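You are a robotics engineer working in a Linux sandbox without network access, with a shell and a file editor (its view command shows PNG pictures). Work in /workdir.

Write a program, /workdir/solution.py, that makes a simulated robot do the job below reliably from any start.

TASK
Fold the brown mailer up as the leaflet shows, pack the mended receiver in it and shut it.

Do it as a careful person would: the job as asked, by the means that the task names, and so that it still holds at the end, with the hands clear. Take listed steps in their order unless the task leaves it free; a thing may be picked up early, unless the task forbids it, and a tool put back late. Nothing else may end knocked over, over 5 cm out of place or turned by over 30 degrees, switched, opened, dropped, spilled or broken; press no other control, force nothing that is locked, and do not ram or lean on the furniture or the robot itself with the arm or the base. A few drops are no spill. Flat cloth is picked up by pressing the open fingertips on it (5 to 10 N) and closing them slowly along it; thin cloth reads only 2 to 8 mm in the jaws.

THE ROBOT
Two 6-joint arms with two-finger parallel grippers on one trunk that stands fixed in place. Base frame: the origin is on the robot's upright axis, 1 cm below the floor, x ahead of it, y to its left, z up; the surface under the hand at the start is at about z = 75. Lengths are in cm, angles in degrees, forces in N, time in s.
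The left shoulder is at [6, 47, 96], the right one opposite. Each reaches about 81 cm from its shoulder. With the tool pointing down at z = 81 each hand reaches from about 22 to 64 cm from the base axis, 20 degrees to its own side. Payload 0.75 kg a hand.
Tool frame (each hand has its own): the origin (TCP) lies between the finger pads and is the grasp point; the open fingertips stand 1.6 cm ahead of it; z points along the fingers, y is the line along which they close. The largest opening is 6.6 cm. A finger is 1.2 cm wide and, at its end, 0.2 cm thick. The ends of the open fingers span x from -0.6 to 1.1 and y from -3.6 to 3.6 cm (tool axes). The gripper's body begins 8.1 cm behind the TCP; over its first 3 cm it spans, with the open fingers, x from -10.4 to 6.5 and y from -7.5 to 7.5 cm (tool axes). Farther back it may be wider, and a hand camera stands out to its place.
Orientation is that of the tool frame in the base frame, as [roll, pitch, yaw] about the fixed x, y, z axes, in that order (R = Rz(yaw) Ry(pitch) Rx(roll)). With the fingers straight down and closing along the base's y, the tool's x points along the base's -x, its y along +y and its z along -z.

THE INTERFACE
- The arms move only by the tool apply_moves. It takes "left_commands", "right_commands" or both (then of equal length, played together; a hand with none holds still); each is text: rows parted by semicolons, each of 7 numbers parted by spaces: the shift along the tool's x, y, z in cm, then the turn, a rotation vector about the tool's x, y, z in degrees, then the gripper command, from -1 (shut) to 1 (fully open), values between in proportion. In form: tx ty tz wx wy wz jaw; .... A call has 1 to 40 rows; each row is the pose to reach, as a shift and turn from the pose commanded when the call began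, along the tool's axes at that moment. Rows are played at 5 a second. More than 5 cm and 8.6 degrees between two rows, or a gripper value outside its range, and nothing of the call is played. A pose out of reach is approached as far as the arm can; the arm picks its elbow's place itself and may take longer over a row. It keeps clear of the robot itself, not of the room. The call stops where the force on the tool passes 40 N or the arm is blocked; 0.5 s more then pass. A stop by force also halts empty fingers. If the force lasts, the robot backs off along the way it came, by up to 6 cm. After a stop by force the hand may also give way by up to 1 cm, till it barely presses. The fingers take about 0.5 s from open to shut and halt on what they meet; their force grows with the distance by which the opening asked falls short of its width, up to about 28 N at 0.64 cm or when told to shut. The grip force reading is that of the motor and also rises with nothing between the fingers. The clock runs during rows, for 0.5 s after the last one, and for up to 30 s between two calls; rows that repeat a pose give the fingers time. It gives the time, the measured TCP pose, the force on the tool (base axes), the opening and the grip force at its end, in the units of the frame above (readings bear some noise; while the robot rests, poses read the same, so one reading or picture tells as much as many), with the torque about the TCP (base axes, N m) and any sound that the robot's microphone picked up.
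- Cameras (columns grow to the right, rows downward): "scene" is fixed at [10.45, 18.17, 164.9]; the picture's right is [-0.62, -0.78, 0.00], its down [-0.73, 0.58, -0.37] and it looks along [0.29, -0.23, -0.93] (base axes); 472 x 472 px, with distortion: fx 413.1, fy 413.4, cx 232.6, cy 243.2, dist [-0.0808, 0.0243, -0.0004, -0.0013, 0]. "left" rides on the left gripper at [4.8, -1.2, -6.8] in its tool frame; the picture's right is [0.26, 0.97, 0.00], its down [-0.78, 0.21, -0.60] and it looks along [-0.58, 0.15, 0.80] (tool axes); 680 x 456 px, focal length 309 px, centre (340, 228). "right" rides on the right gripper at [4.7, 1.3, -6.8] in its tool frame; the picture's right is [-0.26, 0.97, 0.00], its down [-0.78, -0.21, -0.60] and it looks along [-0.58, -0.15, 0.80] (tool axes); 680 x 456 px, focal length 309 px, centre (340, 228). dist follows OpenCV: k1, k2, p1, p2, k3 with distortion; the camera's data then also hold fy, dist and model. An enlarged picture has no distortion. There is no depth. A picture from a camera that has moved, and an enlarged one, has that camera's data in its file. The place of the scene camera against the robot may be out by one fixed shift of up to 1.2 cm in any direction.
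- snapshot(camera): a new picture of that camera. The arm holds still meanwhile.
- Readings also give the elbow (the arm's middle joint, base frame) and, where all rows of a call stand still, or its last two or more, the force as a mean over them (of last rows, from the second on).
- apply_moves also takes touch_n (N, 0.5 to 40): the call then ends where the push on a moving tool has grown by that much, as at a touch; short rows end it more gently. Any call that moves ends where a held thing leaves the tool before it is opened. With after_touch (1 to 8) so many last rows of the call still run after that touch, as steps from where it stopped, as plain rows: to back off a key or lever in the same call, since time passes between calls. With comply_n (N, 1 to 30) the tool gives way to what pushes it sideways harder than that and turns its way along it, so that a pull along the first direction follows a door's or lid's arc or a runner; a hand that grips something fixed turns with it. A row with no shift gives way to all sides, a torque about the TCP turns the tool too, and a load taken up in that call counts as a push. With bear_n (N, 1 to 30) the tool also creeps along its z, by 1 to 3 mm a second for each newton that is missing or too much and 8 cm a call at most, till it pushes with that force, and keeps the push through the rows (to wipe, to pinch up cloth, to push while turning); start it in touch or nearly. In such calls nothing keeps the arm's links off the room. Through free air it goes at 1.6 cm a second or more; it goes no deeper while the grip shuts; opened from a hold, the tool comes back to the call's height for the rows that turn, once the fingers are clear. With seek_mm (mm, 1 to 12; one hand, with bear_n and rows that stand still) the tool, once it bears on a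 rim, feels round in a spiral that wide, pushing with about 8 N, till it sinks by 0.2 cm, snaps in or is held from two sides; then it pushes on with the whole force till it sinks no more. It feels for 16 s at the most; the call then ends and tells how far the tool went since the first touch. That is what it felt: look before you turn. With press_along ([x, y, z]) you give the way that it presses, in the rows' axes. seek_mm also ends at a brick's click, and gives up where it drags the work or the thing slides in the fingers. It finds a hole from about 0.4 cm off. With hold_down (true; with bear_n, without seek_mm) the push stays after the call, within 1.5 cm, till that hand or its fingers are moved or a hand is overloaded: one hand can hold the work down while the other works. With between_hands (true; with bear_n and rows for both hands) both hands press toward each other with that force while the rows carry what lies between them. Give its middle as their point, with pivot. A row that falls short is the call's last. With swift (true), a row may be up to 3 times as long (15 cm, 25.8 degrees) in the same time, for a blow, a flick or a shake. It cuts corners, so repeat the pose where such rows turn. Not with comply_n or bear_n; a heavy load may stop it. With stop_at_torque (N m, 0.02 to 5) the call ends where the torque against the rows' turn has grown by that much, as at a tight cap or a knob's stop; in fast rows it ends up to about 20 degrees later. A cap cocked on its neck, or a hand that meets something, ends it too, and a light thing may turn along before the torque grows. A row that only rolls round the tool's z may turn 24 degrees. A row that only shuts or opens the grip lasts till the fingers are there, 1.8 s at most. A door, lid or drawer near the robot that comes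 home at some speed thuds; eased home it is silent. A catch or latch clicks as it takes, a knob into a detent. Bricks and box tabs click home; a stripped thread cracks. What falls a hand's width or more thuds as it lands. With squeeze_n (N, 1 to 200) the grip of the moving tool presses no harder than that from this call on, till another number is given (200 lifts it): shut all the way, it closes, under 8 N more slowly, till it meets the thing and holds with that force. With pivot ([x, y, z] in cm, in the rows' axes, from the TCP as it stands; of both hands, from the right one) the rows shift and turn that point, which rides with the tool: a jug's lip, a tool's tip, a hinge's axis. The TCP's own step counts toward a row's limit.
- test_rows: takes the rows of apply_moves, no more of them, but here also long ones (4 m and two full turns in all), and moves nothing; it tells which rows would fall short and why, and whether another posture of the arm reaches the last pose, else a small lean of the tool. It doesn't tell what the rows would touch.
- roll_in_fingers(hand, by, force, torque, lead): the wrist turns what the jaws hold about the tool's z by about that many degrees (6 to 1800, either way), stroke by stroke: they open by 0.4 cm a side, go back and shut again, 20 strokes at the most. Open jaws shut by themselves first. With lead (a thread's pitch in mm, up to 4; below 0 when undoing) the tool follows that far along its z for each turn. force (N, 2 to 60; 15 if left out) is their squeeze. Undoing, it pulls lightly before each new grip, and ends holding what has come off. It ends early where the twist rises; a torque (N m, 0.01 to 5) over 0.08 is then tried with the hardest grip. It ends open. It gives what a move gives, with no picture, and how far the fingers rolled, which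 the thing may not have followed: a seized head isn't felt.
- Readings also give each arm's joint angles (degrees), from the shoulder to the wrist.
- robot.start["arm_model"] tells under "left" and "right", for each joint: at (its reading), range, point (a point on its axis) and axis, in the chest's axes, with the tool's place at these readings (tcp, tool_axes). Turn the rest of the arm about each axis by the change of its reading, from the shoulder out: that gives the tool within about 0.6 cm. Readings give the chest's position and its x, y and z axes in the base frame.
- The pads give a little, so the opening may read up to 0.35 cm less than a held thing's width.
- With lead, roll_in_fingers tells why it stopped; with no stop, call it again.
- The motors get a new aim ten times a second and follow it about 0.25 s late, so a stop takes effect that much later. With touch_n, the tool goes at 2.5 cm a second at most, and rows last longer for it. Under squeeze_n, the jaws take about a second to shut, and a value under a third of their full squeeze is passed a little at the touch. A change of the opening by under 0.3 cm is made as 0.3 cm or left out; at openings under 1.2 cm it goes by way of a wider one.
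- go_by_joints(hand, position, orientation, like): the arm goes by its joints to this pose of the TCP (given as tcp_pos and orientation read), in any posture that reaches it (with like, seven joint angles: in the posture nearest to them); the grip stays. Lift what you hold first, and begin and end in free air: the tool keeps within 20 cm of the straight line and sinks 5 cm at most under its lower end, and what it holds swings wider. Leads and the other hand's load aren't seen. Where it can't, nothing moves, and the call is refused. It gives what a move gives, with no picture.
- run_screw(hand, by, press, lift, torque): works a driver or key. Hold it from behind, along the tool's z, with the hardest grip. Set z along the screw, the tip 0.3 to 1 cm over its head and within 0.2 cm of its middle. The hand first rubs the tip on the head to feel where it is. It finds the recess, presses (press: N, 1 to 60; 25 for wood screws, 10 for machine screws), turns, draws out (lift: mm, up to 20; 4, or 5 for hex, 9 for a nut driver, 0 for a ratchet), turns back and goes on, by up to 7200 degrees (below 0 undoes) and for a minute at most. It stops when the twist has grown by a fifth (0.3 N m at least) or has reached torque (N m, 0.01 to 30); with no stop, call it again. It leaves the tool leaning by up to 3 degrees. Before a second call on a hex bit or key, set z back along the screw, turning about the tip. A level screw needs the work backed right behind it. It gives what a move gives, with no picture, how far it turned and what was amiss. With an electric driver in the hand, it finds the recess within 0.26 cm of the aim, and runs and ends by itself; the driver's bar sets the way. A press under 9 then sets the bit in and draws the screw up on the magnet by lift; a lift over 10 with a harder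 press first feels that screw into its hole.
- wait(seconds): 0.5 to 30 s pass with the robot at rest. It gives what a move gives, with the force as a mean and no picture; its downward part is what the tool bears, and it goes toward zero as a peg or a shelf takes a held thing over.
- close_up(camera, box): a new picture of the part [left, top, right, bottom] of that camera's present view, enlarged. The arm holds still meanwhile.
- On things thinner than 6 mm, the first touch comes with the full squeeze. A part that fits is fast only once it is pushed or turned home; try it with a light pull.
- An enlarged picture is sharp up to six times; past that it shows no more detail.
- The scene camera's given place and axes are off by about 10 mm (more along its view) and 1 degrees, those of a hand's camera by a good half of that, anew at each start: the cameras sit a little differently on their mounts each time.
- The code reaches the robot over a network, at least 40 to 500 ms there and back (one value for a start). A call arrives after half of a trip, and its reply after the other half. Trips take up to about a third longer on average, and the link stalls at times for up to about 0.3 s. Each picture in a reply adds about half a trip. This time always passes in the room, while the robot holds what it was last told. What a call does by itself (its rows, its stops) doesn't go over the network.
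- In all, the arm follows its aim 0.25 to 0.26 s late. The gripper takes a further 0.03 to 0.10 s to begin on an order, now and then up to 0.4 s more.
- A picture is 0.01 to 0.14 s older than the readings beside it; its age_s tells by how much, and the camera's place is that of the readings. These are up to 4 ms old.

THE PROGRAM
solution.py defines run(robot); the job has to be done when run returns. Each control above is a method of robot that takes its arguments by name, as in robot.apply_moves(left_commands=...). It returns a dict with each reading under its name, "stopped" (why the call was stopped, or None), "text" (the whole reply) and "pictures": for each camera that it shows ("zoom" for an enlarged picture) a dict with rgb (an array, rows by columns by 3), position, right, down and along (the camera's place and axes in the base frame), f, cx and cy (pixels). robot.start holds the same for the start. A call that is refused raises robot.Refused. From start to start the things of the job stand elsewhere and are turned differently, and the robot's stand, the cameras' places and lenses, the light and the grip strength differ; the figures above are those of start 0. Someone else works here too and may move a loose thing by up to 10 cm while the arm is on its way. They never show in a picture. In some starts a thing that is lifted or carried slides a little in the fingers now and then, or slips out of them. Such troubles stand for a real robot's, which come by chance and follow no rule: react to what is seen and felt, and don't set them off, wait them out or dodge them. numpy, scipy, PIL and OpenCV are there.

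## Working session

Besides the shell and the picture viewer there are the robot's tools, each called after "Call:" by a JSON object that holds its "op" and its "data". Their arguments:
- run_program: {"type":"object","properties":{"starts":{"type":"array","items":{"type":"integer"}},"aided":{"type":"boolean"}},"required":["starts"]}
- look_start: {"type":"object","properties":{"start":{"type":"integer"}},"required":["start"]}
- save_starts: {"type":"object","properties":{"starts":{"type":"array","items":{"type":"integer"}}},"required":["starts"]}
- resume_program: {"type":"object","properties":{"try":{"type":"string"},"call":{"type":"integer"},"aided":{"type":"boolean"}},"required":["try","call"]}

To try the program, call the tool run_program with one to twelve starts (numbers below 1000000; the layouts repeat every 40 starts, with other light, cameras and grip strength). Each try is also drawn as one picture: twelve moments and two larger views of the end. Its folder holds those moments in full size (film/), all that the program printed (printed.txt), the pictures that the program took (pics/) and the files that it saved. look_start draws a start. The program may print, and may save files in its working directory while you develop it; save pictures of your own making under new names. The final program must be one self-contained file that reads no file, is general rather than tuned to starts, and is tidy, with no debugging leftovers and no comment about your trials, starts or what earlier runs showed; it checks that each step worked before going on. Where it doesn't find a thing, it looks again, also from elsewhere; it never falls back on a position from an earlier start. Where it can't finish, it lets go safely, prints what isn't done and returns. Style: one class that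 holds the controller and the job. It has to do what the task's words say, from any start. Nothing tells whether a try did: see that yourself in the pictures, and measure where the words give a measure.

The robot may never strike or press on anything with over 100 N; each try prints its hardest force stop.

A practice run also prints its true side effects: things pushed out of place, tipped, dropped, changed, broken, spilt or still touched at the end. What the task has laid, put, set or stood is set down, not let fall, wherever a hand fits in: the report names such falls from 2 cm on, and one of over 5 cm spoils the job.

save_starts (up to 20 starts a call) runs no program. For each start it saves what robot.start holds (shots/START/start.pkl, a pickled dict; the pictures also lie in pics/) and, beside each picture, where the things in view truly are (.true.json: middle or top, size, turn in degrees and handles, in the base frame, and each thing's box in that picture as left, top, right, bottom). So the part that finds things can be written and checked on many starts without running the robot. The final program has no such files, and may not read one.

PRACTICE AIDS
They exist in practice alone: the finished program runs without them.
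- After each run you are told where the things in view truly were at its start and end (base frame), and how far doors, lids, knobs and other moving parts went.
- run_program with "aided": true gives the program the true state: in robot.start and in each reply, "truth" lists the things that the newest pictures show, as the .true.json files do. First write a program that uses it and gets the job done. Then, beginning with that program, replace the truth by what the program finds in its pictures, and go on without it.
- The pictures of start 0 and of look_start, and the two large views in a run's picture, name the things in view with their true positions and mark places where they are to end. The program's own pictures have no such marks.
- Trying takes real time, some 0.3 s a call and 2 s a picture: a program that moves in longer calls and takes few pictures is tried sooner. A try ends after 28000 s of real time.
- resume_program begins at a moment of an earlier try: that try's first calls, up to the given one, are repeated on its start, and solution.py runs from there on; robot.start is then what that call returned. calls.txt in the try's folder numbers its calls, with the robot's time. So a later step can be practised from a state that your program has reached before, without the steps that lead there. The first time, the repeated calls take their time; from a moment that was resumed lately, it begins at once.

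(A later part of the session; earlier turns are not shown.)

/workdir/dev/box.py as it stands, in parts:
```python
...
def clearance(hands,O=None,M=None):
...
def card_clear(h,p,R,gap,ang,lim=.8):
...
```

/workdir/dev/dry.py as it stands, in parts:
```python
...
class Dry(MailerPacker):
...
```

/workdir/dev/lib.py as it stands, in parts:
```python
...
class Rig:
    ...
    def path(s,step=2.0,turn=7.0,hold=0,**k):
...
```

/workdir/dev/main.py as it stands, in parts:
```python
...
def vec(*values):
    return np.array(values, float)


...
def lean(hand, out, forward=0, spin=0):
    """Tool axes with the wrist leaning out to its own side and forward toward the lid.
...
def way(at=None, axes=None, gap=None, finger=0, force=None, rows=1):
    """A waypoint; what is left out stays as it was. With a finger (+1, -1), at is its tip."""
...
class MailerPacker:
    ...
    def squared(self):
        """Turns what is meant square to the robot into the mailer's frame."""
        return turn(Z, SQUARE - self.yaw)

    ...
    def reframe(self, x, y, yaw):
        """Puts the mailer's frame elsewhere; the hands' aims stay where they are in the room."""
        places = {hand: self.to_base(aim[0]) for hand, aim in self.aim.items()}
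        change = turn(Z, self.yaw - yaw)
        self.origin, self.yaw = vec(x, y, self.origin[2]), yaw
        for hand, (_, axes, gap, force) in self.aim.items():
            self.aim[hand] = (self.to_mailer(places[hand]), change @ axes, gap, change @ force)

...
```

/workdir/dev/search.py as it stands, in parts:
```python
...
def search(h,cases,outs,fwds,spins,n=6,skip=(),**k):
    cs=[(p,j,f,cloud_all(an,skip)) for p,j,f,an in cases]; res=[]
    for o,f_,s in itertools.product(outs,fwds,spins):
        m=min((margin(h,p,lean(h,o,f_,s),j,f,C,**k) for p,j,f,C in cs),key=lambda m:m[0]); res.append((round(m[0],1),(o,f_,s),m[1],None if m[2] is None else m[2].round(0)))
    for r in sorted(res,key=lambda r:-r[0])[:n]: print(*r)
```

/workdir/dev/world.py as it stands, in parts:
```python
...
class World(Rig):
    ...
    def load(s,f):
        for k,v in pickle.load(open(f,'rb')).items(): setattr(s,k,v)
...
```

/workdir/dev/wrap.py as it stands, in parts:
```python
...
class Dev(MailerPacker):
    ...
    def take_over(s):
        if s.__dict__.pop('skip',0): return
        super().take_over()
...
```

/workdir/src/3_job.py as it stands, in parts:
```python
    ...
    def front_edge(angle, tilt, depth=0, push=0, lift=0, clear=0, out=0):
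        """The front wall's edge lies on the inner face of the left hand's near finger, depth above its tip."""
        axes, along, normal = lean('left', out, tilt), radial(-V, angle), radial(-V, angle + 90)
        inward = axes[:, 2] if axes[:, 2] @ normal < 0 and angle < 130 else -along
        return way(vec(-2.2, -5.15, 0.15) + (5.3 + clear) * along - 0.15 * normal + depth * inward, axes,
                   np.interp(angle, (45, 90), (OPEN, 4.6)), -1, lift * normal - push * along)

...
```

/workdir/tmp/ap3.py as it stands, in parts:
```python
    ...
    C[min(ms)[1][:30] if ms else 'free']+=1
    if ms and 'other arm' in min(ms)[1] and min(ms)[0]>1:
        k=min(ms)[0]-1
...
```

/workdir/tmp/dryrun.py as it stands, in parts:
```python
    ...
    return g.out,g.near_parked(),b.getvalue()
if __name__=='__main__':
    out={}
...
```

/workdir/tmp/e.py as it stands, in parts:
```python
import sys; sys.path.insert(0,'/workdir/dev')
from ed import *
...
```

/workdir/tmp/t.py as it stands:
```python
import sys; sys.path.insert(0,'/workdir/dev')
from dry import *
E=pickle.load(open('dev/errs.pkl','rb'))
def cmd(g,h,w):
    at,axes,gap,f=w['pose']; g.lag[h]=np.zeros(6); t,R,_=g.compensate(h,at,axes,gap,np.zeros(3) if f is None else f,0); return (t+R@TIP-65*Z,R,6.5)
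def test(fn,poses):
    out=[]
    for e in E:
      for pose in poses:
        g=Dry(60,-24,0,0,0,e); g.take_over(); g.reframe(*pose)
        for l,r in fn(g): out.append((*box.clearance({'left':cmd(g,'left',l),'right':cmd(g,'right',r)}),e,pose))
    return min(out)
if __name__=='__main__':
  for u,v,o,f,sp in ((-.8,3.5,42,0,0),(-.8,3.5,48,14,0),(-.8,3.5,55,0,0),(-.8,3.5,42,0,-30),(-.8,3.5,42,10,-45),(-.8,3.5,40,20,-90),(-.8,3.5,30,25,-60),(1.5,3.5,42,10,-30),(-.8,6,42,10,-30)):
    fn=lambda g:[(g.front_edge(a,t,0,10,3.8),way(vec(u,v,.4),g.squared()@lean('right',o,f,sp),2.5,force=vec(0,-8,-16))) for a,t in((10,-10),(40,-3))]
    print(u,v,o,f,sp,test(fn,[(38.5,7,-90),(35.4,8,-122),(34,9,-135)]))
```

Call:
{"op": "run_program", "data": {"starts": [2,5,20,33,0,36], "aided": true}}

```text
start 2: the program ran to its end; ended at 410 s after 192 calls; force stops 0; side effects: none; picture: runs/106_start2/film.png
truly, at the start (base frame, cm): brown mailer middle [37.4, 8.4, 74.5], turned -57.0 degrees; mended receiver middle [48.1, -15.7, 75.5], turned 80.0 degrees; brown mailer inside top [37.7, 8.6, 74.6], turned -57.0 degrees; brown mailer right front ear middle [36.5, -4.3, 74.5], turned to -0.0 degrees (shut 90.0, open 0.0); brown mailer right wall top middle [45.0, -3.3, 74.5], turned to -0.0 degrees (shut 90.0, open 0.0); brown mailer right outer wall middle [43.3, -0.8, 74.5], turned to -0.0 degrees (shut 90.0, open 0.0); brown mailer right inner wall middle [46.5, -5.7, 74.5], turned to -0.0 degrees (shut 90.0, open 0.0); brown mailer front wall middle [30.8, 4.2, 74.5], turned to 0.0 degrees (shut 90.0, open 0.0); brown mailer left back ear middle [38.2, 21.2, 74.5], turned to 0.0 degrees (shut 90.0, open 0.0); brown mailer left wall top middle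 [29.8, 20.2, 74.5], turned to -0.0 degrees (shut 90.0, open 0.0); brown mailer left outer wall middle [31.4, 17.7, 74.5], turned to -0.0 degrees (shut 90.0, open 0.0); brown mailer left inner wall middle [28.2, 22.6, 74.5], turned to -0.0 degrees (shut 90.0, open 0.0); brown mailer left lid wing middle [45.4, 24.5, 74.5], turned to 0.0 degrees (shut 90.0, open 0.0); brown mailer back wall middle [43.9, 12.7, 74.5], turned to -0.0 degrees (shut 90.0, open 0.0); brown mailer left front ear middle [25.4, 12.8, 74.5], turned to -0.0 degrees (shut 90.0, open 0.0); brown mailer right back ear middle [49.3, 4.0, 74.5], turned to 0.0 degrees (shut 90.0, open 0.0)
truly, at the end (base frame, cm): brown mailer middle [38.1, 9.0, 74.5], turned -123.0 degrees; mended receiver middle [56.2, -28.4, 75.5], turned 85.0 degrees; brown mailer inside top [38.4, 8.8, 74.6], turned -123.0 degrees; brown mailer left front ear middle [37.4, 21.8, 74.5], turned to 0.1 degrees (shut 90.0, open 0.0); brown mailer right back ear middle [38.9, -3.7, 74.5], turned to 0.3 degrees (shut 90.0, open 0.0); brown mailer right lid wing middle [46.0, -7.1, 74.5], turned to 0.0 degrees (shut 90.0, open 0.0); brown mailer right inner wall middle [28.8, -5.1, 74.5], turned to 0.1 degrees (shut 90.0, open 0.0); brown mailer right wall top middle [30.4, -2.7, 74.5], turned to 0.4 degrees (shut 90.0, open 0.0); brown mailer left wall top middle [45.8, 20.7, 74.5], turned to 0.1 degrees (shut 90.0, open 0.0); brown mailer right outer wall middle [32.0, -0.2, 74.5], turned to 0.3 degrees (shut 90.0, open 0.0); brown mailer left inner wall middle [47.4, 23.1, 74.5], turned to -0.0 degrees (shut 90.0, open 0.0); brown mailer left outer wall middle [44.2, 18.2, 74.5], turned to 0.1 degrees (shut 90.0, open 0.0); brown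 mailer front wall middle [31.6, 13.3, 74.5], turned to 0.0 degrees (shut 90.0, open 0.0); brown mailer back wall middle [44.6, 4.7, 74.5], turned to 0.0 degrees (shut 90.0, open 0.0); brown mailer lid middle [51.0, 0.5, 74.5], turned to 0.0 degrees (shut 90.0, open 0.0); brown mailer right front ear middle [26.1, 4.7, 74.5], turned to 0.1 degrees (shut 90.0, open 0.0)
truly, parts that move: brown mailer right front ear turns from 90 (shut) to 0 (open) degrees: -0 at the start, -0 to 0.1 on the way, 0.1 at the end; brown mailer right wall top turns from 90 (shut) to 0 (open) degrees: -0 at the start, -0 to 0.4 on the way, 0.4 at the end; brown mailer right outer wall turns from 90 (shut) to 0 (open) degrees: -0 at the start, -0 to 0.4 on the way, 0.3 at the end; brown mailer right inner wall turns from 90 (shut) to 0 (open) degrees: -0 at the start, -0 to 0.1 on the way, 0.1 at the end; brown mailer front wall turns from 90 (shut) to 0 (open) degrees: 0 at the start, 0 to 0.3 on the way, 0 at the end; brown mailer left back ear turns from 90 (shut) to 0 (open) degrees: 0 at the start, 0 to 0.1 on the way, 0.1 at the end; brown mailer left wall top turns from 90 (shut) to 0 (open) degrees: -0 at the start, -0 to 0.4 on the way, 0.1 at the end; brown mailer left outer wall turns from 90 (shut) to 0 (open) degrees: -0 at the start, -0 to 0.1 on the way, 0.1 at the end
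Not done: folding the front wall, folding the back wall, folding the left back ear, folding the left front ear, folding the right front ear, folding the right back ear, folding the right side wall, folding the left side wall, packing the receiver, creasing the tuck flap, folding the left wing, folding the right wing, shutting the lid

start 5: the program ran to its end; ended at 415 s after 190 calls; force stops 0; side effects: none; picture: runs/106_start5/film.png
truly, at the start (base frame, cm): brown mailer middle [28.0, 12.3, 73.2], turned -106.0 degrees; mended receiver middle [29.2, -19.1, 74.2], turned -109.0 degrees; brown mailer inside top [28.4, 12.2, 73.3], turned -106.0 degrees; brown mailer left back ear middle [38.2, 20.1, 73.2], turned to 0.0 degrees (shut 90.0, open 0.0); brown mailer left lid wing middle [45.4, 16.9, 73.2], turned to 0.0 degrees (shut 90.0, open 0.0); brown mailer left inner wall middle [32.6, 28.6, 73.2], turned to -0.0 degrees (shut 90.0, open 0.0); brown mailer left wall top middle [31.8, 25.8, 73.2], turned to -0.0 degrees (shut 90.0, open 0.0); leaflet middle [67.2, 21.8, 86.3], turned -86.0 degrees; brown mailer left outer wall middle [31.0, 22.9, 73.2], turned to -0.0 degrees (shut 90.0, open 0.0); racing wheel middle [32.7, -29.3, 76.6], turned 6.0 degrees; brown mailer right back ear middle [32.6, 0.4, 73.2], turned to 0.0 degrees (shut 90.0, open 0.0); brown mailer right inner wall middle [23.4, -3.9, 73.2], turned to -0.0 degrees (shut 90.0, open 0.0); brown mailer right lid wing middle [40.4, -0.7, 73.2], turned to 0.0 degrees (shut 90.0, open 0.0); racing wheel middle [41.0, -28.4, 76.6], turned 6.0 degrees; brown mailer right wall top middle [24.2, -1.1, 73.2], turned to -0.0 degrees (shut 90.0, open 0.0); brown mailer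 right outer wall middle [25.0, 1.7, 73.2], turned to -0.0 degrees (shut 90.0, open 0.0)
truly, at the end (base frame, cm): brown mailer middle [30.1, 12.4, 73.2], turned -130.0 degrees; mended receiver middle [55.5, -12.6, 74.2], turned -90.0 degrees; brown mailer inside top [30.4, 12.1, 73.3], turned -130.0 degrees; brown mailer right lid wing middle [36.0, -4.6, 73.2], turned to 0.0 degrees (shut 90.0, open 0.0); brown mailer left front ear middle [30.9, 25.1, 73.2], turned to 0.1 degrees (shut 90.0, open 0.0); brown mailer right back ear middle [29.3, -0.4, 73.2], turned to 0.2 degrees (shut 90.0, open 0.0); brown mailer left inner wall middle [41.1, 25.2, 73.2], turned to -0.0 degrees (shut 90.0, open 0.0); brown mailer left wall top middle [39.2, 23.0, 73.2], turned to 0.2 degrees (shut 90.0, open 0.0); brown mailer left outer wall middle [37.2, 20.8, 73.2], turned to 0.0 degrees (shut 90.0, open 0.0); brown mailer lid middle [41.9, 2.4, 73.2], turned to -0.0 degrees (shut 90.0, open 0.0); brown mailer back wall middle [36.1, 7.3, 73.2], turned to 0.0 degrees (shut 90.0, open 0.0); brown mailer right wall top middle [21.0, 1.8, 73.2], turned to 0.3 degrees (shut 90.0, open 0.0); brown mailer right outer wall middle [23.0, 4.0, 73.2], turned to 0.2 degrees (shut 90.0, open 0.0); brown mailer tuck flap middle [47.4, -2.3, 73.2], turned to 0.0 degrees (shut 90.0, open 0.0); brown mailer right inner wall middle [19.1, -0.4, 73.2], turned to 0.1 degrees (shut 90.0, open 0.0); brown mailer front wall middle [24.2, 17.4, 73.2], turned to 0.1 degrees (shut 90.0, open 0.0)
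truly, parts that move: brown mailer left back ear turns from 90 (shut) to 0 (open) degrees: 0 at the start, 0 to 0.1 on the way, 0.1 at the end; brown mailer left lid wing turns from 90 (shut) to 0 (open) degrees: 0 at the start, 0 to 0 on the way, 0 at the end; brown mailer left inner wall turns from 90 (shut) to 0 (open) degrees: -0 at the start, -0 to -0 on the way, -0 at the end; brown mailer left wall top turns from 90 (shut) to 0 (open) degrees: -0 at the start, -0 to 0.4 on the way, 0.2 at the end; brown mailer left outer wall turns from 90 (shut) to 0 (open) degrees: -0 at the start, -0 to 0.1 on the way, 0 at the end; brown mailer right back ear turns from 90 (shut) to 0 (open) degrees: 0 at the start, 0 to 0.2 on the way, 0.2 at the end; brown mailer right inner wall turns from 90 (shut) to 0 (open) degrees: -0 at the start, -0 to 0.1 on the way, 0.1 at the end; brown mailer right lid wing turns from 90 (shut) to 0 (open) degrees: 0 at the start, 0 to 0 on the way, 0 at the end
putting the receiver aside: the receiver lay where it could not be gripped
Not done: folding the front wall, folding the back wall, folding the left back ear, folding the left front ear, folding the right front ear, folding the right back ear, folding the right side wall, folding the left side wall, packing the receiver, creasing the tuck flap, folding the left wing, folding the right wing, shutting the lid

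start 20: the program ran to its end; ended at 371 s after 165 calls; force stops 0; side effects: none; picture: runs/106_start20/film.png
truly, at the start (base frame, cm): brown mailer middle [40.0, 8.9, 73.7], turned -82.0 degrees; mended receiver middle [56.8, -17.7, 74.7], turned 123.0 degrees; brown mailer inside top [40.4, 8.9, 73.8], turned -82.0 degrees; brown mailer right front ear middle [33.8, -2.3, 73.7], turned to -0.0 degrees (shut 90.0, open 0.0); brown mailer right inner wall middle [42.2, -7.9, 73.7], turned to -0.0 degrees (shut 90.0, open 0.0); brown mailer right wall top middle [41.8, -5.0, 73.7], turned to -0.0 degrees (shut 90.0, open 0.0); brown mailer left outer wall middle [38.5, 19.8, 73.7], turned to -0.0 degrees (shut 90.0, open 0.0); brown mailer left wall top middle [38.1, 22.7, 73.7], turned to -0.0 degrees (shut 90.0, open 0.0); brown mailer right outer wall middle [41.5, -2.0, 73.7], turned to -0.0 degrees (shut 90.0, open 0.0); brown mailer left inner wall middle [37.7, 25.6, 73.7], turned to -0.0 degrees (shut 90.0, open 0.0); brown mailer left front ear middle [31.0, 18.0, 73.7], turned to -0.0 degrees (shut 90.0, open 0.0); brown mailer left back ear middle [46.2, 20.0, 73.7], turned to 0.0 degrees (shut 90.0, open 0.0); brown mailer front wall middle [32.3, 7.8, 73.7], turned to 0.0 degrees (shut 90.0, open 0.0); brown mailer back wall middle [47.7, 9.9, 73.7], turned to -0.0 degrees (shut 90.0, open 0.0); brown mailer right back ear middle [48.9, -0.2, 73.7], turned to 0.0 degrees (shut 90.0, open 0.0); racing wheel middle [34.3, -34.6, 77.1], turned -5.0 degrees
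truly, at the end (base frame, cm): brown mailer middle [37.9, 8.9, 73.7], turned -89.0 degrees; mended receiver middle [57.8, -21.6, 74.7], turned 84.0 degrees; brown mailer inside top [38.3, 8.9, 73.8], turned -89.0 degrees; brown mailer right inner wall middle [38.1, -8.0, 73.7], turned to 0.0 degrees (shut 90.0, open 0.0); brown mailer left inner wall middle [37.7, 25.8, 73.7], turned to -0.0 degrees (shut 90.0, open 0.0); brown mailer left wall top middle [37.7, 22.9, 73.7], turned to 0.3 degrees (shut 90.0, open 0.0); brown mailer right wall top middle [38.0, -5.1, 73.7], turned to 0.2 degrees (shut 90.0, open 0.0); brown mailer left outer wall middle [37.8, 19.9, 73.7], turned to 0.1 degrees (shut 90.0, open 0.0); brown mailer right outer wall middle [38.0, -2.1, 73.7], turned to 0.3 degrees (shut 90.0, open 0.0); brown mailer right front ear middle [30.3, -1.4, 73.7], turned to 0.1 degrees (shut 90.0, open 0.0); brown mailer left front ear middle [30.1, 19.1, 73.7], turned to 0.0 degrees (shut 90.0, open 0.0); brown mailer left back ear middle [45.4, 19.2, 73.7], turned to 0.0 degrees (shut 90.0, open 0.0); brown mailer right back ear middle [45.6, -1.2, 73.7], turned to 0.2 degrees (shut 90.0, open 0.0); brown mailer left lid wing middle [53.3, 18.2, 73.7], turned to 0.0 degrees (shut 90.0, open 0.0); brown mailer right lid wing middle [53.5, 0.0, 73.7], turned to 0.0 degrees (shut 90.0, open 0.0); brown mailer front wall middle [30.1, 8.8, 73.7], turned to 0.1 degrees (shut 90.0, open 0.0)
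truly, parts that move: brown mailer right front ear turns from 90 (shut) to 0 (open) degrees: -0 at the start, -0 to 0.1 on the way, 0.1 at the end; brown mailer right inner wall turns from 90 (shut) to 0 (open) degrees: -0 at the start, -0 to -0 on the way, 0 at the end; brown mailer right wall top turns from 90 (shut) to 0 (open) degrees: -0 at the start, -0 to 0.2 on the way, 0.2 at the end; brown mailer left outer wall turns from 90 (shut) to 0 (open) degrees: -0 at the start, -0 to 0.1 on the way, 0.1 at the end; brown mailer left wall top turns from 90 (shut) to 0 (open) degrees: -0 at the start, -0 to 0.4 on the way, 0.3 at the end; brown mailer right outer wall turns from 90 (shut) to 0 (open) degrees: -0 at the start, -0 to 0.3 on the way, 0.3 at the end; brown mailer left inner wall turns from 90 (shut) to 0 (open) degrees: -0 at the start, -0 to -0 on the way, -0 at the end; brown mailer left front ear turns from 90 (shut) to 0 (open) degrees: -0 at the start, -0 to -0 on the way, 0 at the end
Not done: folding the front wall, folding the back wall, folding the left back ear, folding the left front ear, folding the right front ear, folding the right back ear, folding the right side wall, folding the left side wall, packing the receiver, creasing the tuck flap, folding the left wing, folding the right wing, shutting the lid

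start 33: the program ran to its end; ended at 1099 s after 376 calls; force stops 0; side effects: none; picture: runs/106_start33/film.png
truly, at the start (base frame, cm): brown mailer middle [30.0, 5.4, 73.9], turned -77.0 degrees; mended receiver middle [51.8, -7.6, 75.0], turned -150.0 degrees; brown mailer inside top [30.4, 5.5, 74.1], turned -77.0 degrees; brown mailer right inner wall middle [33.8, -11.1, 73.9], turned to 0.0 degrees (shut 90.0, open 0.0); brown mailer right wall top middle [33.2, -8.2, 73.9], turned to -0.0 degrees (shut 90.0, open 0.0); brown mailer right outer wall middle [32.5, -5.3, 73.9], turned to -0.0 degrees (shut 90.0, open 0.0); brown mailer right front ear middle [24.9, -6.3, 73.9], turned to -0.0 degrees (shut 90.0, open 0.0); brown mailer left outer wall middle [27.5, 16.1, 73.9], turned to -0.0 degrees (shut 90.0, open 0.0); brown mailer right back ear middle [39.8, -2.8, 73.9], turned to 0.0 degrees (shut 90.0, open 0.0); brown mailer left back ear middle [35.1, 17.1, 73.9], turned to 0.0 degrees (shut 90.0, open 0.0); brown mailer left wall top middle [26.8, 19.0, 73.9], turned to -0.0 degrees (shut 90.0, open 0.0); brown mailer left inner wall middle [26.1, 21.8, 73.9], turned to -0.0 degrees (shut 90.0, open 0.0); brown mailer back wall middle [37.6, 7.2, 73.9], turned to -0.0 degrees (shut 90.0, open 0.0); brown mailer left front ear middle [20.2, 13.6, 73.9], turned to -0.0 degrees (shut 90.0, open 0.0); brown mailer left lid wing middle [43.0, 17.8, 73.9], turned to 0.0 degrees (shut 90.0, open 0.0); brown mailer front wall middle [22.4, 3.6, 73.9], turned to 0.0 degrees (shut 90.0, open 0.0)
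truly, at the end (base frame, cm): brown mailer left wall top middle [37.3, 12.3, 79.2], turned to 87.5 degrees (shut 90.0, open 0.0); brown mailer right wall top middle [37.5, -3.7, 79.2], turned to 91.8 degrees (shut 90.0, open 0.0); brown mailer left outer wall middle [37.3, 12.7, 76.6], turned to 89.5 degrees (shut 90.0, open 0.0); brown mailer right outer wall middle [37.5, -4.0, 76.6], turned to 89.5 degrees (shut 90.0, open 0.0); brown mailer right lid wing middle [37.5, -2.9, 77.1], turned to 88.8 degrees (shut 90.0, open 0.0); brown mailer left lid wing middle [37.4, 11.5, 77.1], turned to 88.8 degrees (shut 90.0, open 0.0); brown mailer left inner wall middle [37.3, 11.9, 76.7], turned to 91.7 degrees (shut 90.0, open 0.0); brown mailer right inner wall middle [37.5, -3.3, 76.6], turned to 87.4 degrees (shut 90.0, open 0.0); brown mailer lid middle [37.4, 4.3, 79.0], turned to 91.4 degrees (shut 90.0, open 0.0); brown mailer front wall middle [32.2, 4.2, 76.5], turned to 89.2 degrees (shut 90.0, open 0.0); brown mailer tuck flap middle [32.5, 4.2, 76.4], turned to 88.1 degrees (shut 90.0, open 0.0); brown mailer back wall middle [42.5, 4.4, 76.6], turned to 91.2 degrees (shut 90.0, open 0.0); racing wheel middle [40.7, -38.5, 77.4], turned 7.0 degrees; racing wheel middle [49.0, -37.5, 77.4], turned 7.0 degrees; wheel board middle [45.2, -41.4, 74.4], turned -83.0 degrees; racing wheel middle [49.8, -44.2, 77.4], turned -173.0 degrees
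truly, parts that move: brown mailer right inner wall turns from 90 (shut) to 0 (open) degrees: 0 at the start, 0 to 109.4 on the way, 87.4 at the end; brown mailer right wall top turns from 90 (shut) to 0 (open) degrees: -0 at the start, -0.6 to 98.3 on the way, 91.8 at the end; brown mailer right outer wall turns from 90 (shut) to 0 (open) degrees: -0 at the start, -0 to 90.4 on the way, 89.5 at the end; brown mailer right front ear turns from 90 (shut) to 0 (open) degrees: -0 at the start, -27.9 to 151.3 on the way, 89.4 at the end; brown mailer left outer wall turns from 90 (shut) to 0 (open) degrees: -0 at the start, -0.1 to 90.4 on the way, 89.5 at the end; brown mailer right back ear turns from 90 (shut) to 0 (open) degrees: 0 at the start, -27.6 to 150.8 on the way, 89.4 at the end; brown mailer left back ear turns from 90 (shut) to 0 (open) degrees: 0 at the start, -27.6 to 149.4 on the way, 89.4 at the end; brown mailer left wall top turns from 90 (shut) to 0 (open) degrees: -0 at the start, -0 to 98.3 on the way, 87.5 at the end
The receiver is packed and the mailer is shut.

start 0: the program ran to its end; ended at 1058 s after 376 calls; force stops 0; side effects: none; picture: runs/106_start0/film.png
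truly, at the start (base frame, cm): brown mailer middle [34.0, 9.1, 75.1], turned -118.0 degrees; mended receiver middle [32.1, -18.1, 76.2], turned -156.0 degrees; brown mailer inside top [34.4, 8.9, 75.3], turned -118.0 degrees; brown mailer left front ear middle [32.1, 21.7, 75.1], turned to -0.0 degrees (shut 90.0, open 0.0); brown mailer left outer wall middle [39.3, 18.8, 75.1], turned to -0.0 degrees (shut 90.0, open 0.0); brown mailer left wall top middle [40.7, 21.4, 75.1], turned to -0.0 degrees (shut 90.0, open 0.0); brown mailer right back ear middle [35.9, -3.5, 75.1], turned to 0.0 degrees (shut 90.0, open 0.0); brown mailer left inner wall middle [42.1, 24.0, 75.1], turned to -0.0 degrees (shut 90.0, open 0.0); brown mailer right inner wall middle [26.0, -5.8, 75.1], turned to -0.0 degrees (shut 90.0, open 0.0); brown mailer right wall top middle [27.4, -3.2, 75.1], turned to -0.0 degrees (shut 90.0, open 0.0); brown mailer right lid wing middle [43.4, -6.3, 75.1], turned to 0.0 degrees (shut 90.0, open 0.0); brown mailer right outer wall middle [28.8, -0.6, 75.1], turned to -0.0 degrees (shut 90.0, open 0.0); brown mailer front wall middle [27.2, 12.8, 75.1], turned to 0.0 degrees (shut 90.0, open 0.0); brown mailer left back ear middle [45.6, 14.5, 75.1], turned to 0.0 degrees (shut 90.0, open 0.0); brown mailer back wall middle [40.9, 5.4, 75.1], turned to -0.0 degrees (shut 90.0, open 0.0); brown mailer right front ear middle [22.4, 3.8, 75.1], turned to -0.0 degrees (shut 90.0, open 0.0)
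truly, at the end (base frame, cm): brown mailer middle [37.9, 3.6, 75.1], turned -91.0 degrees; mended receiver middle [37.8, 3.2, 76.5], turned -93.0 degrees; brown mailer inside top [38.3, 3.5, 75.3], turned -91.0 degrees; brown mailer right lid wing middle [42.3, -5.7, 85.5], turned to 1.2 degrees (shut 90.0, open 0.0); brown mailer left lid wing middle [42.8, 12.5, 85.5], turned to -1.4 degrees (shut 90.0, open 0.0); brown mailer right wall top middle [37.7, -4.5, 80.4], turned to 90.7 degrees (shut 90.0, open 0.0); brown mailer left wall top middle [38.1, 11.6, 80.4], turned to 89.4 degrees (shut 90.0, open 0.0); brown mailer tuck flap middle [40.1, 3.5, 91.4], turned to 57.2 degrees (shut 90.0, open 0.0); brown mailer right outer wall middle [37.7, -4.8, 77.8], turned to 89.5 degrees (shut 90.0, open 0.0); brown mailer right inner wall middle [37.7, -4.1, 77.9], turned to 88.5 degrees (shut 90.0, open 0.0); brown mailer left outer wall middle [38.1, 11.9, 77.8], turned to 89.5 degrees (shut 90.0, open 0.0); brown mailer right front ear middle [34.8, -4.4, 77.6], turned to 89.4 degrees (shut 90.0, open 0.0); brown mailer right back ear middle [40.6, -4.5, 77.6], turned to 89.4 degrees (shut 90.0, open 0.0); brown mailer left front ear middle [35.2, 11.6, 77.6], turned to 89.4 degrees (shut 90.0, open 0.0); brown mailer left inner wall middle [38.1, 11.2, 77.9], turned to 89.8 degrees (shut 90.0, open 0.0); brown mailer left back ear middle [41.0, 11.5, 77.6], turned to 89.4 degrees (shut 90.0, open 0.0)
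truly, parts that move: brown mailer left front ear turns from 90 (shut) to 0 (open) degrees: -0 at the start, -30.9 to 149.5 on the way, 89.4 at the end; brown mailer left outer wall turns from 90 (shut) to 0 (open) degrees: -0 at the start, -0 to 90.4 on the way, 89.5 at the end; brown mailer left wall top turns from 90 (shut) to 0 (open) degrees: -0 at the start, -0 to 98.4 on the way, 89.4 at the end; brown mailer right back ear turns from 90 (shut) to 0 (open) degrees: 0 at the start, -29.1 to 150.3 on the way, 89.4 at the end; brown mailer left inner wall turns from 90 (shut) to 0 (open) degrees: -0 at the start, -0 to 107.4 on the way, 89.8 at the end; brown mailer right inner wall turns from 90 (shut) to 0 (open) degrees: -0 at the start, -0 to 109.3 on the way, 88.5 at the end; brown mailer right wall top turns from 90 (shut) to 0 (open) degrees: -0 at the start, -0.6 to 98.2 on the way, 90.7 at the end; brown mailer right lid wing turns from 90 (shut) to 0 (open) degrees: 0 at the start, 0 to 6.6 on the way, 1.2 at the end
Not done: creasing the tuck flap, folding the left wing, folding the right wing, shutting the lid

start 36: the program ran to its end; ended at 401 s after 182 calls; force stops 1, the hardest at 40 N; side effects: none; picture: runs/106_start36/film.png
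truly, at the start (base frame, cm): brown mailer middle [33.0, -4.8, 73.6], turned -61.0 degrees; mended receiver middle [31.1, -33.4, 74.6], turned 8.0 degrees; brown mailer inside top [33.4, -4.6, 73.7], turned -61.0 degrees; racing wheel middle [37.0, -45.1, 77.0], turned -3.0 degrees; racing wheel middle [28.6, -44.7, 77.0], turned -3.0 degrees; racing wheel middle [36.7, -51.9, 77.0], turned 177.0 degrees; racing wheel middle [28.3, -51.5, 77.0], turned 177.0 degrees; wheel board middle [32.6, -48.3, 74.0], turned -93.0 degrees; brown mailer right inner wall middle [41.2, -19.6, 73.6], turned to -0.0 degrees (shut 90.0, open 0.0); car battery middle [49.6, -45.0, 74.5], turned -93.0 degrees; brown mailer right front ear middle [31.2, -17.4, 73.6], turned to -0.0 degrees (shut 90.0, open 0.0); brown mailer right wall top middle [39.8, -17.0, 73.6], turned to -0.0 degrees (shut 90.0, open 0.0); brown mailer left outer wall middle [27.7, 4.9, 73.6], turned to -0.0 degrees (shut 90.0, open 0.0); brown mailer right outer wall middle [38.3, -14.4, 73.6], turned to -0.0 degrees (shut 90.0, open 0.0); brown mailer left front ear middle [21.4, 0.5, 73.6], turned to -0.0 degrees (shut 90.0, open 0.0); brown mailer left wall top middle [26.3, 7.5, 73.6], turned to -0.0 degrees (shut 90.0, open 0.0)
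truly, at the end (base frame, cm): brown mailer middle [34.7, 9.5, 73.6], turned -131.0 degrees; mended receiver middle [55.9, -31.4, 74.6], turned 85.0 degrees; brown mailer inside top [35.0, 9.2, 73.7], turned -131.0 degrees; brown mailer right back ear middle [33.7, -3.2, 73.6], turned to 0.3 degrees (shut 90.0, open 0.0); brown mailer right lid wing middle [40.4, -7.6, 73.6], turned to 0.0 degrees (shut 90.0, open 0.0); brown mailer left front ear middle [35.6, 22.2, 73.6], turned to 0.1 degrees (shut 90.0, open 0.0); brown mailer right wall top middle [25.5, -1.1, 73.6], turned to 0.4 degrees (shut 90.0, open 0.0); brown mailer right inner wall middle [23.6, -3.2, 73.7], turned to 0.1 degrees (shut 90.0, open 0.0); brown mailer right outer wall middle [27.4, 1.2, 73.6], turned to 0.3 degrees (shut 90.0, open 0.0); brown mailer left wall top middle [43.9, 20.0, 73.6], turned to 0.1 degrees (shut 90.0, open 0.0); brown mailer left outer wall middle [41.9, 17.8, 73.6], turned to 0.1 degrees (shut 90.0, open 0.0); brown mailer left inner wall middle [45.8, 22.2, 73.6], turned to -0.0 degrees (shut 90.0, open 0.0); brown mailer front wall middle [28.8, 14.6, 73.6], turned to 0.1 degrees (shut 90.0, open 0.0); brown mailer lid middle [46.3, -0.6, 73.6], turned to 0.0 degrees (shut 90.0, open 0.0); brown mailer back wall middle [40.6, 4.4, 73.6], turned to -0.0 degrees (shut 90.0, open 0.0); brown mailer tuck flap middle [51.8, -5.4, 73.6], turned to -0.0 degrees (shut 90.0, open 0.0)
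truly, parts that move: brown mailer right inner wall turns from 90 (shut) to 0 (open) degrees: -0 at the start, -0 to 0.1 on the way, 0.1 at the end; brown mailer right front ear turns from 90 (shut) to 0 (open) degrees: -0 at the start, -0 to 0.1 on the way, 0.1 at the end; brown mailer right wall top turns from 90 (shut) to 0 (open) degrees: -0 at the start, -0 to 0.4 on the way, 0.4 at the end; brown mailer left outer wall turns from 90 (shut) to 0 (open) degrees: -0 at the start, -0 to 0.1 on the way, 0.1 at the end; brown mailer right outer wall turns from 90 (shut) to 0 (open) degrees: -0 at the start, -0 to 0.5 on the way, 0.3 at the end; brown mailer left front ear turns from 90 (shut) to 0 (open) degrees: -0 at the start, -0 to 0.1 on the way, 0.1 at the end; brown mailer left wall top turns from 90 (shut) to 0 (open) degrees: -0 at the start, -0 to 0.3 on the way, 0.1 at the end; brown mailer front wall turns from 90 (shut) to 0 (open) degrees: 0 at the start, 0 to 0.6 on the way, 0.1 at the end
folding the front wall: stopped in row 10 (right hand): the force on the tool passed its limit at 40 N (the readings are from after the stop); the commanded pose is now the measured one
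Not done: folding the front wall, folding the back wall, folding the left back ear, folding the left front ear, folding the right front ear, folding the right back ear, folding the right side wall, folding the left side wall, packing the receiver, creasing the tuck flap, folding the left wing, folding the right wing, shutting the lid
```

```bash
cd /workdir && for n in 2 20 33 0; do V=2 ./lg 106/$n 3 3 | head -9; done; V=2 ./lg 100/2 3 3 | head -9;  V=2 ./lg 100/12 3 3 | sed -n 6,9p; ./lg 106/36 3 3 | grep -B3 -A1 '!!';  V=1 ./lg 106/0 12 12 | head -14
```

```text
#### runs/106_start2
== 3 folding the front wall n110 clock190 real152
 look 110 at[37 6.8 74.1 -109.7] err[.1 -.5 -.3 .3] FW=-2/0 1s
  111 hold_down r[-.1 0 0]g2.5
  112 hold_down r[-.1 .1 .3]g2.5
 look 113 at[37.1 6.9 74.1 -109.5] err[.2 -.5 -.3 .5] 0s
  114 crack_front_wall l[.1 0 -0]g6.5
  115 crack_front_wall l[.2 .7 .4]g6.6
  116 crack_front_wall l[-2 3.1 .4]g6.5
#### runs/106_start20
== 3 folding the front wall n83 clock141 real101
 look 83 at[38.7 7.4 73.3 -89.4] err[-.3 0 -.3 -.4] FW=-6/0 1s
  84 hold_down r[0 0 0]g2.5
  85 hold_down r[0 0 .3]g2.5
 look 86 at[38.7 7.4 73.3 -89.4] err[-.3 0 -.3 -.4] 0s
  87 crack_front_wall l[0 0 -.1]g6.6
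  88 crack_front_wall l[.3 .2 .1]g6.6
  89 crack_front_wall l[-1.7 4.3 .4]g6.6
#### runs/106_start33
== 3 folding the front wall n91 clock163 real120
 look 91 at[38.5 7.1 73.7 -89.2] err[.7 -.2 -.1 -.2] FW=-2/0 1s
  92 hold_down r[0 .1 0]g2.5
  93 hold_down r[-.1 .1 .3]g2.5
 look 94 at[38.5 7.1 73.7 -89.2] err[.7 -.2 -.1 -.2] 0s
  95 crack_front_wall l[.2 -.1 -0]g6.6
  96 crack_front_wall l[.2 -.2 .2]g6.6
  97 crack_front_wall l[.2 -.5 -.4]g6.6 FW=34
#### runs/106_start0
== 3 folding the front wall n93 clock153 real120
 look 93 at[37.8 7 74.8 -91.8] err[.2 -.2 -.1 .2] FW=-2/0 1s
  94 hold_down r[0 .1 .1]g2.5
  95 hold_down r[-.1 .1 .3]g2.5
 look 96 at[37.8 7 74.8 -91.8] err[.2 -.3 -.1 .2] 0s
  97 crack_front_wall l[.1 0 0]g6.5
  98 crack_front_wall l[.1 -.1 .2]g6.6
  99 crack_front_wall l[0 -.5 -.5]g6.6 FW=32
#### runs/100_start2
== 3 folding the front wall n120 clock214 real163
 look 120 at[37 6.8 74.1 -108.6] err[.1 -.4 -.3 .4] FW=-3/0 1s
  121 hold_down r[-.1 0 .1]g2.5
  122 hold_down r[-.2 .1 .3]g2.5
 look 123 at[37.1 6.6 74.1 -108.6] err[.2 -.6 -.3 .4] 0s
  124 crack_front_wall l[0 0 -0]g6.6
  125 crack_front_wall l[.1 -.1 .2]g6.6
  126 crack_front_wall l[0 -.3 -.3]g6.6 FW=35
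  98 hold_down r[-.1 0 .2]g2.5
 look 99 at[35.4 7.7 74.6 -121.7] err[.3 0 -.1 -.7] 0s
  100 crack_front_wall l[.1 0 0]g6.6
  101 crack_front_wall l[.1 0 .2]g6.6
 look 99 at[36.2 6.8 73.1 -119] err[.1 -.2 -.3 0] 0s
 look 110 at[36 7.4 73.1 -121] err[0 .1 -.3 0] FW=-2/0 1s
 look 113 at[36 7.2 73.1 -121] err[0 -.2 -.3 0] 0s
 !! 115 stopped in row 10 (right hand): the force on the tool passed its limit at 40 N (the readin []
 TROUBLE 117 RuntimeError: stopped in row 10 (right hand): the force on the tool passed its limit at 40 N (the readings are from after the stop); the commanded pos ['fold_front_wall', 'crack_front_wal
#### runs/106_start0
== 12 creasing the tuck flap n290 clock742 real778
 look 292 at[37.4 3.6 74.8 -89.8] err[-.2 -.3 -.1 .2] LID=10/? tk=-3/0 1s
 look 292 at[37.5 3.7 74.8 -89.8] err[-.1 -.2 -.1 .2] FW=94/? 1s
  298 crease_tuck l[-1.1 1.2 .1]g0.0 LID=9
  299 crease_tuck l[-.1 0 -0]g0.0 LID=3
 look 306 at[37.5 3.7 74.8 -89.8] err[.1 -.1 -.1 .2] LID=14/? tk=-7/1 1s
 look 306 at[37.5 3.7 74.8 -89.8] err[.1 -.1 -.1 .2] FW=90/? 1s
 look 320 at[37.5 3.5 74.8 -90.4] err[.2 -.2 -.1 -.4] LID=15/? tk=-8/1 1s
 look 320 at[37.5 3.5 74.8 -90.4] err[.2 -.2 -.1 -.4] FW=90/? 1s
  326 crease_tuck l[-1.1 1.3 .1]g0.0 LID=11
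  327 crease_tuck l[-.1 0 -0]g0.0 LID=3
 look 334 at[37.5 3.2 74.8 -90.8] err[.2 -.2 -.1 .2] LID=15/? tk=-8/1 1s
 look 334 at[37.5 3.2 74.8 -90.8] err[.2 -.2 -.1 .2] FW=90/? 1s
```

```bash
cd /workdir && ./lg 106/0 9 11 | grep look; V=1 ./lg 106/33 13 14 | grep -v hold_; cat > tmp/ap6.py <<'E'
import sys; sys.path.insert(0,'/workdir/dev')
from main import *
import pickle,re
L=pickle.load(open('/workdir/runs/104_start2/probe.pkl','rb'))
def spheres(v,h):
    t=np.linspace(0,1,6)[:,None]
    A=vec(v[0],0,v[1])+t*vec(v[2]-v[0],0,v[3]-v[1]); B=vec(v[5],-v[6],v[7])+t*vec(0,2*v[6],0); C=vec(v[9],0,v[10])+t*vec(v[11]-v[9],0,v[12]-v[10])
    return np.vstack([A,B,C]),np.repeat([v[4],v[8],v[13]],6)
def dist(v,PL,RL,PR,RR):
    S,r=spheres(v,0); a=np.einsum('nij,kj->nki',RL,S)+PL[:,None]; b=np.einsum('nij,kj->nki',RR,S)+PR[:,None]
    return (np.linalg.norm(a[:,:,None]-b[:,None],axis=3)-r[:,None]-r).min((1,2))
if __name__=='__main__':
  for which in (1,2):
    H=[];F=[]
    for l in L:
        A,O,t=l[0],l[which],l[3]; m=re.search(r'\(row (\d+): ([^;]*); short by ([\d.]+)',t); k=int(m[1])-1 if m else 40
        if m and 'other arm' in m[2] and k: H.append((A[k][0]+float(m[3])*V,A[k][1],O[0],O[1]))
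        F+=[(A[j][0],A[j][1],O[0],O[1]) for j in range(k-3,max(k-12,-1),-4)]
    H=[np.array(x) for x in zip(*H)];F=[np.array(x) for x in zip(*F)]
    v0=vec(0,-9,0,-24,3.5, 0,4,-11,2, -3,-12,-6,-14,2); rng=np.random.default_rng(1); R=[]
    for i in range(4):
        f=least_squares(lambda v:np.r_[dist(v,*H),np.minimum(dist(v,*F),0),.02*(v-v0)],v0+rng.normal(0,1,14),loss='soft_l1',f_scale=.3,max_nfev=30); R.append((f.cost,i,f))
    f=min(R)[2]; print(which,f.cost,f.x.round(1).tolist(),np.percentile(f.fun[:len(H[0])],(0,10,50,90,100)).round(1))
E
python3 tmp/ap6.py
```

```text
 look 211 at[36.5 4.2 74.8 -90] err[.1 -.2 -.1 0] BW=79/79 LID=8/8 rI=2/? rO=-5/1 rT=9/? 1s
 look 214 at[35.7 3.8 74.8 -90] err[.2 -.2 -.1 0] 0s
 look 239 at[35 3.8 74.8 -90.8] err[-.1 -.2 -.1 -.8] BW=87/? LID=7/? rI=96/88 rO=90/89 rT=90/91 1s
 look 239 at[35.2 3.8 74.8 -90] err[.1 -.2 -.1 -0] BW=89/? lI=7/0 lO=0/1 lT=-5/0 LID=4/? rI=93/88 rO=90/89 rT=94/91 2s
 look 239 at[35.2 3.8 74.8 -90] err[.1 -.1 -.1 -0] FW=90/? 1s
 look 245 at[37.4 3.6 74.8 -91] err[0 -.3 -.1 -1] 0s
 look 267 at[37.1 3.6 74.8 -90.2] err[-.5 -.3 -.1 -.2] BW=84/? lI=97/90 lO=90/90 lT=90/89 LID=7/? rI=94/88 rO=90/90 rT=93/91 2s
 look 267 at[37.2 3.6 74.8 -89.8] err[-.4 -.3 -.1 .2] 1s
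 look 287 at[37.2 3.6 74.8 -89.8] err[-.4 -.3 -.1 .2] 1s
#### runs/106_start33
== 13 folding the left wing n321 clock893 real935
 look 321 at[37.5 3.8 73.7 -89.2] err[.8 -.1 -.1 -.2] lw=-6/-6 LID=2/? 1s
 look 321 at[37.4 3.8 73.7 -89.2] err[.7 -.1 -.1 -.2] FW=90/? 1s
  326 fold_wing l[-.2 .2 0]g0.0 LID=0 lw=146
  328 fold_wing l[.1 -.1 .2]g0.0 LID=4
  330 release r[0 -.2 -.1]g3.6 lw=85
 look 334 at[37.2 3.6 73.7 -89] err[.7 -.2 -.1 -1] lw=89/85 LID=2/? 1s
== 14 folding the right wing n334 clock945 real1002
 look 334 at[37.2 3.7 73.7 -88.8] err[.7 -.1 -.1 -.8] LID=2/? rw=0/0 1s
 look 334 at[37.2 3.7 73.7 -88.8] err[.7 -.1 -.1 -.8] FW=90/? 1s
  341 fold_wing r[1 1.5 .3]g0.0 rw=129
  343 fold_wing r[-.1 -.2 0]g0.0 lw=97
  345 release l[0 -.1 .1]g3.6 lw=85 rw=74
 look 349 at[38.1 4 73.7 -90] err[.8 -.2 -.1 -1] LID=2/? rw=70/74 1s
 look 349 at[38.1 4 73.7 -89.8] err[.8 -.2 -.1 -.8] FW=90/? 1s
  354 fold_wing r[-.1 .1 .3]g0.0 LID=1 rw=145
  356 fold_wing r[0 -.1 0]g0.0 rw=86
  358 release l[0 0 .1]g3.6 LID=4 lw=85
 look 362 at[38.1 4 73.7 -90] err[.9 -.1 -.1 0] LID=2/? rw=90/86 1s
1 18.07181331476005 [-5.5, -7.9, 0.1, -32.5, 0.4, -0.3, 0.4, -17.5, 4.8, -11.0, -12.7, -7.6, -20.4, 0.4] [-2.3 -0.8  0.1  0.8  3.2]
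2 26.179833794193435 [-9.2, -6.3, 9.5, -12.0, 0.6, -0.4, 7.8, -13.2, 0.8, -7.2, -6.9, -7.4, -17.6, 0.5] [-0.7 -0.3  0.2  1.6  3. ]
```

```bash
cd /workdir && cat > tmp/t2.py <<'E'
import sys; sys.path.insert(0,'/workdir/tmp')
from t import *
def test3(fn,poses):
    out=[[],[],[]]
    for e in E:
      for pose in poses:
        g=Dry(60,-24,0,0,0,e); g.take_over(); g.reframe(*pose)
        for l,r in fn(g):
            c=lambda h,w,f:(*cmd(g,h,{'pose':(*w['pose'][:3],w['pose'][3]*f)})[:2],w['pose'][2])
            for o,(a,b) in zip(out,((1,1),(1,0),(0,1))): o.append(box.clearance({'left':c('left',l,a),'right':c('right',r,b)}))
    return [f"{min(o)[0]:.1f}/{np.median([x[0] for x in o]):.1f} {min(o)[1]}" for o in out]
for u,v,o,f,sp,lo,br in ((-.8,3.5,42,0,0,0,8),(0,3.5,44,0,-90,0,8),(0,3.5,42,0,-135,0,8),(0,3.5,44,0,-160,0,8),(0,3.5,44,0,-180,0,8),(.7,3.5,44,0,-170,3,8)):
    fn=lambda g:[(g.front_edge(a,t,0,10,l,0,lo),way(vec(u,v,.4),g.squared()@lean('right',o,f,sp),0,force=vec(0,-br,-16))) for a,t,l in((0,-10,-2),(10,-10,3.8),(40,-3,3.8))]
    print(u,v,o,f,sp,lo,br,test3(fn,[(38.5,7,-90),(36.5,7,-115)]),[w for w in box.card_clear('right',vec(u,v,.4),lean('right',o,f,sp),0,{},1.6).split() if '/f' not in w][:2])
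E
python3 tmp/t2.py
```

```text
-0.8 3.5 42 0 0 0 8 ['-2.2/-1.7 left rail/dummy', '-0.8/0.8 left dummy/dummy', '-2.2/-1.6 left rail/dummy'] []
0 3.5 44 0 -90 0 8 ['-0.8/0.5 right rail/f+', '0.9/1.7 left rail/rail', '-1.3/-0.7 left f+/rail'] ['RO/rail@8.3:1.28', 'rbe/rail@8.3:1.29']
0 3.5 42 0 -135 0 8 ['-1.0/0.8 left dummy/body', '0.6/1.7 left rail/cam', '-1.0/0.5 right cam/f+'] ['RO/rail@8.2:1.43']
0 3.5 44 0 -160 0 8 ['-0.2/1.5 left f+/cam', '0.9/2.1 left rail/cam', '-1.1/-0.1 right cam/f+'] ['RI/dummy@11.5:0.5', 'table/dummy@0:1.1']
0 3.5 44 0 -180 0 8 ['-0.4/1.1 right cam/f+', '1.2/2.2 right body/dummy', '-1.0/-0.1 right cam/f+'] ['RI/dummy@11.3:0.69', 'table/dummy@0:1.27']
0.7 3.5 44 0 -170 3 8 ['0.4/1.9 left f+/cam', '1.8/2.8 right body/dummy', '-1.0/0.5 right cam/f+'] ['RI/dummy@11.5:0.53', 'table/dummy@0:1.12']
```

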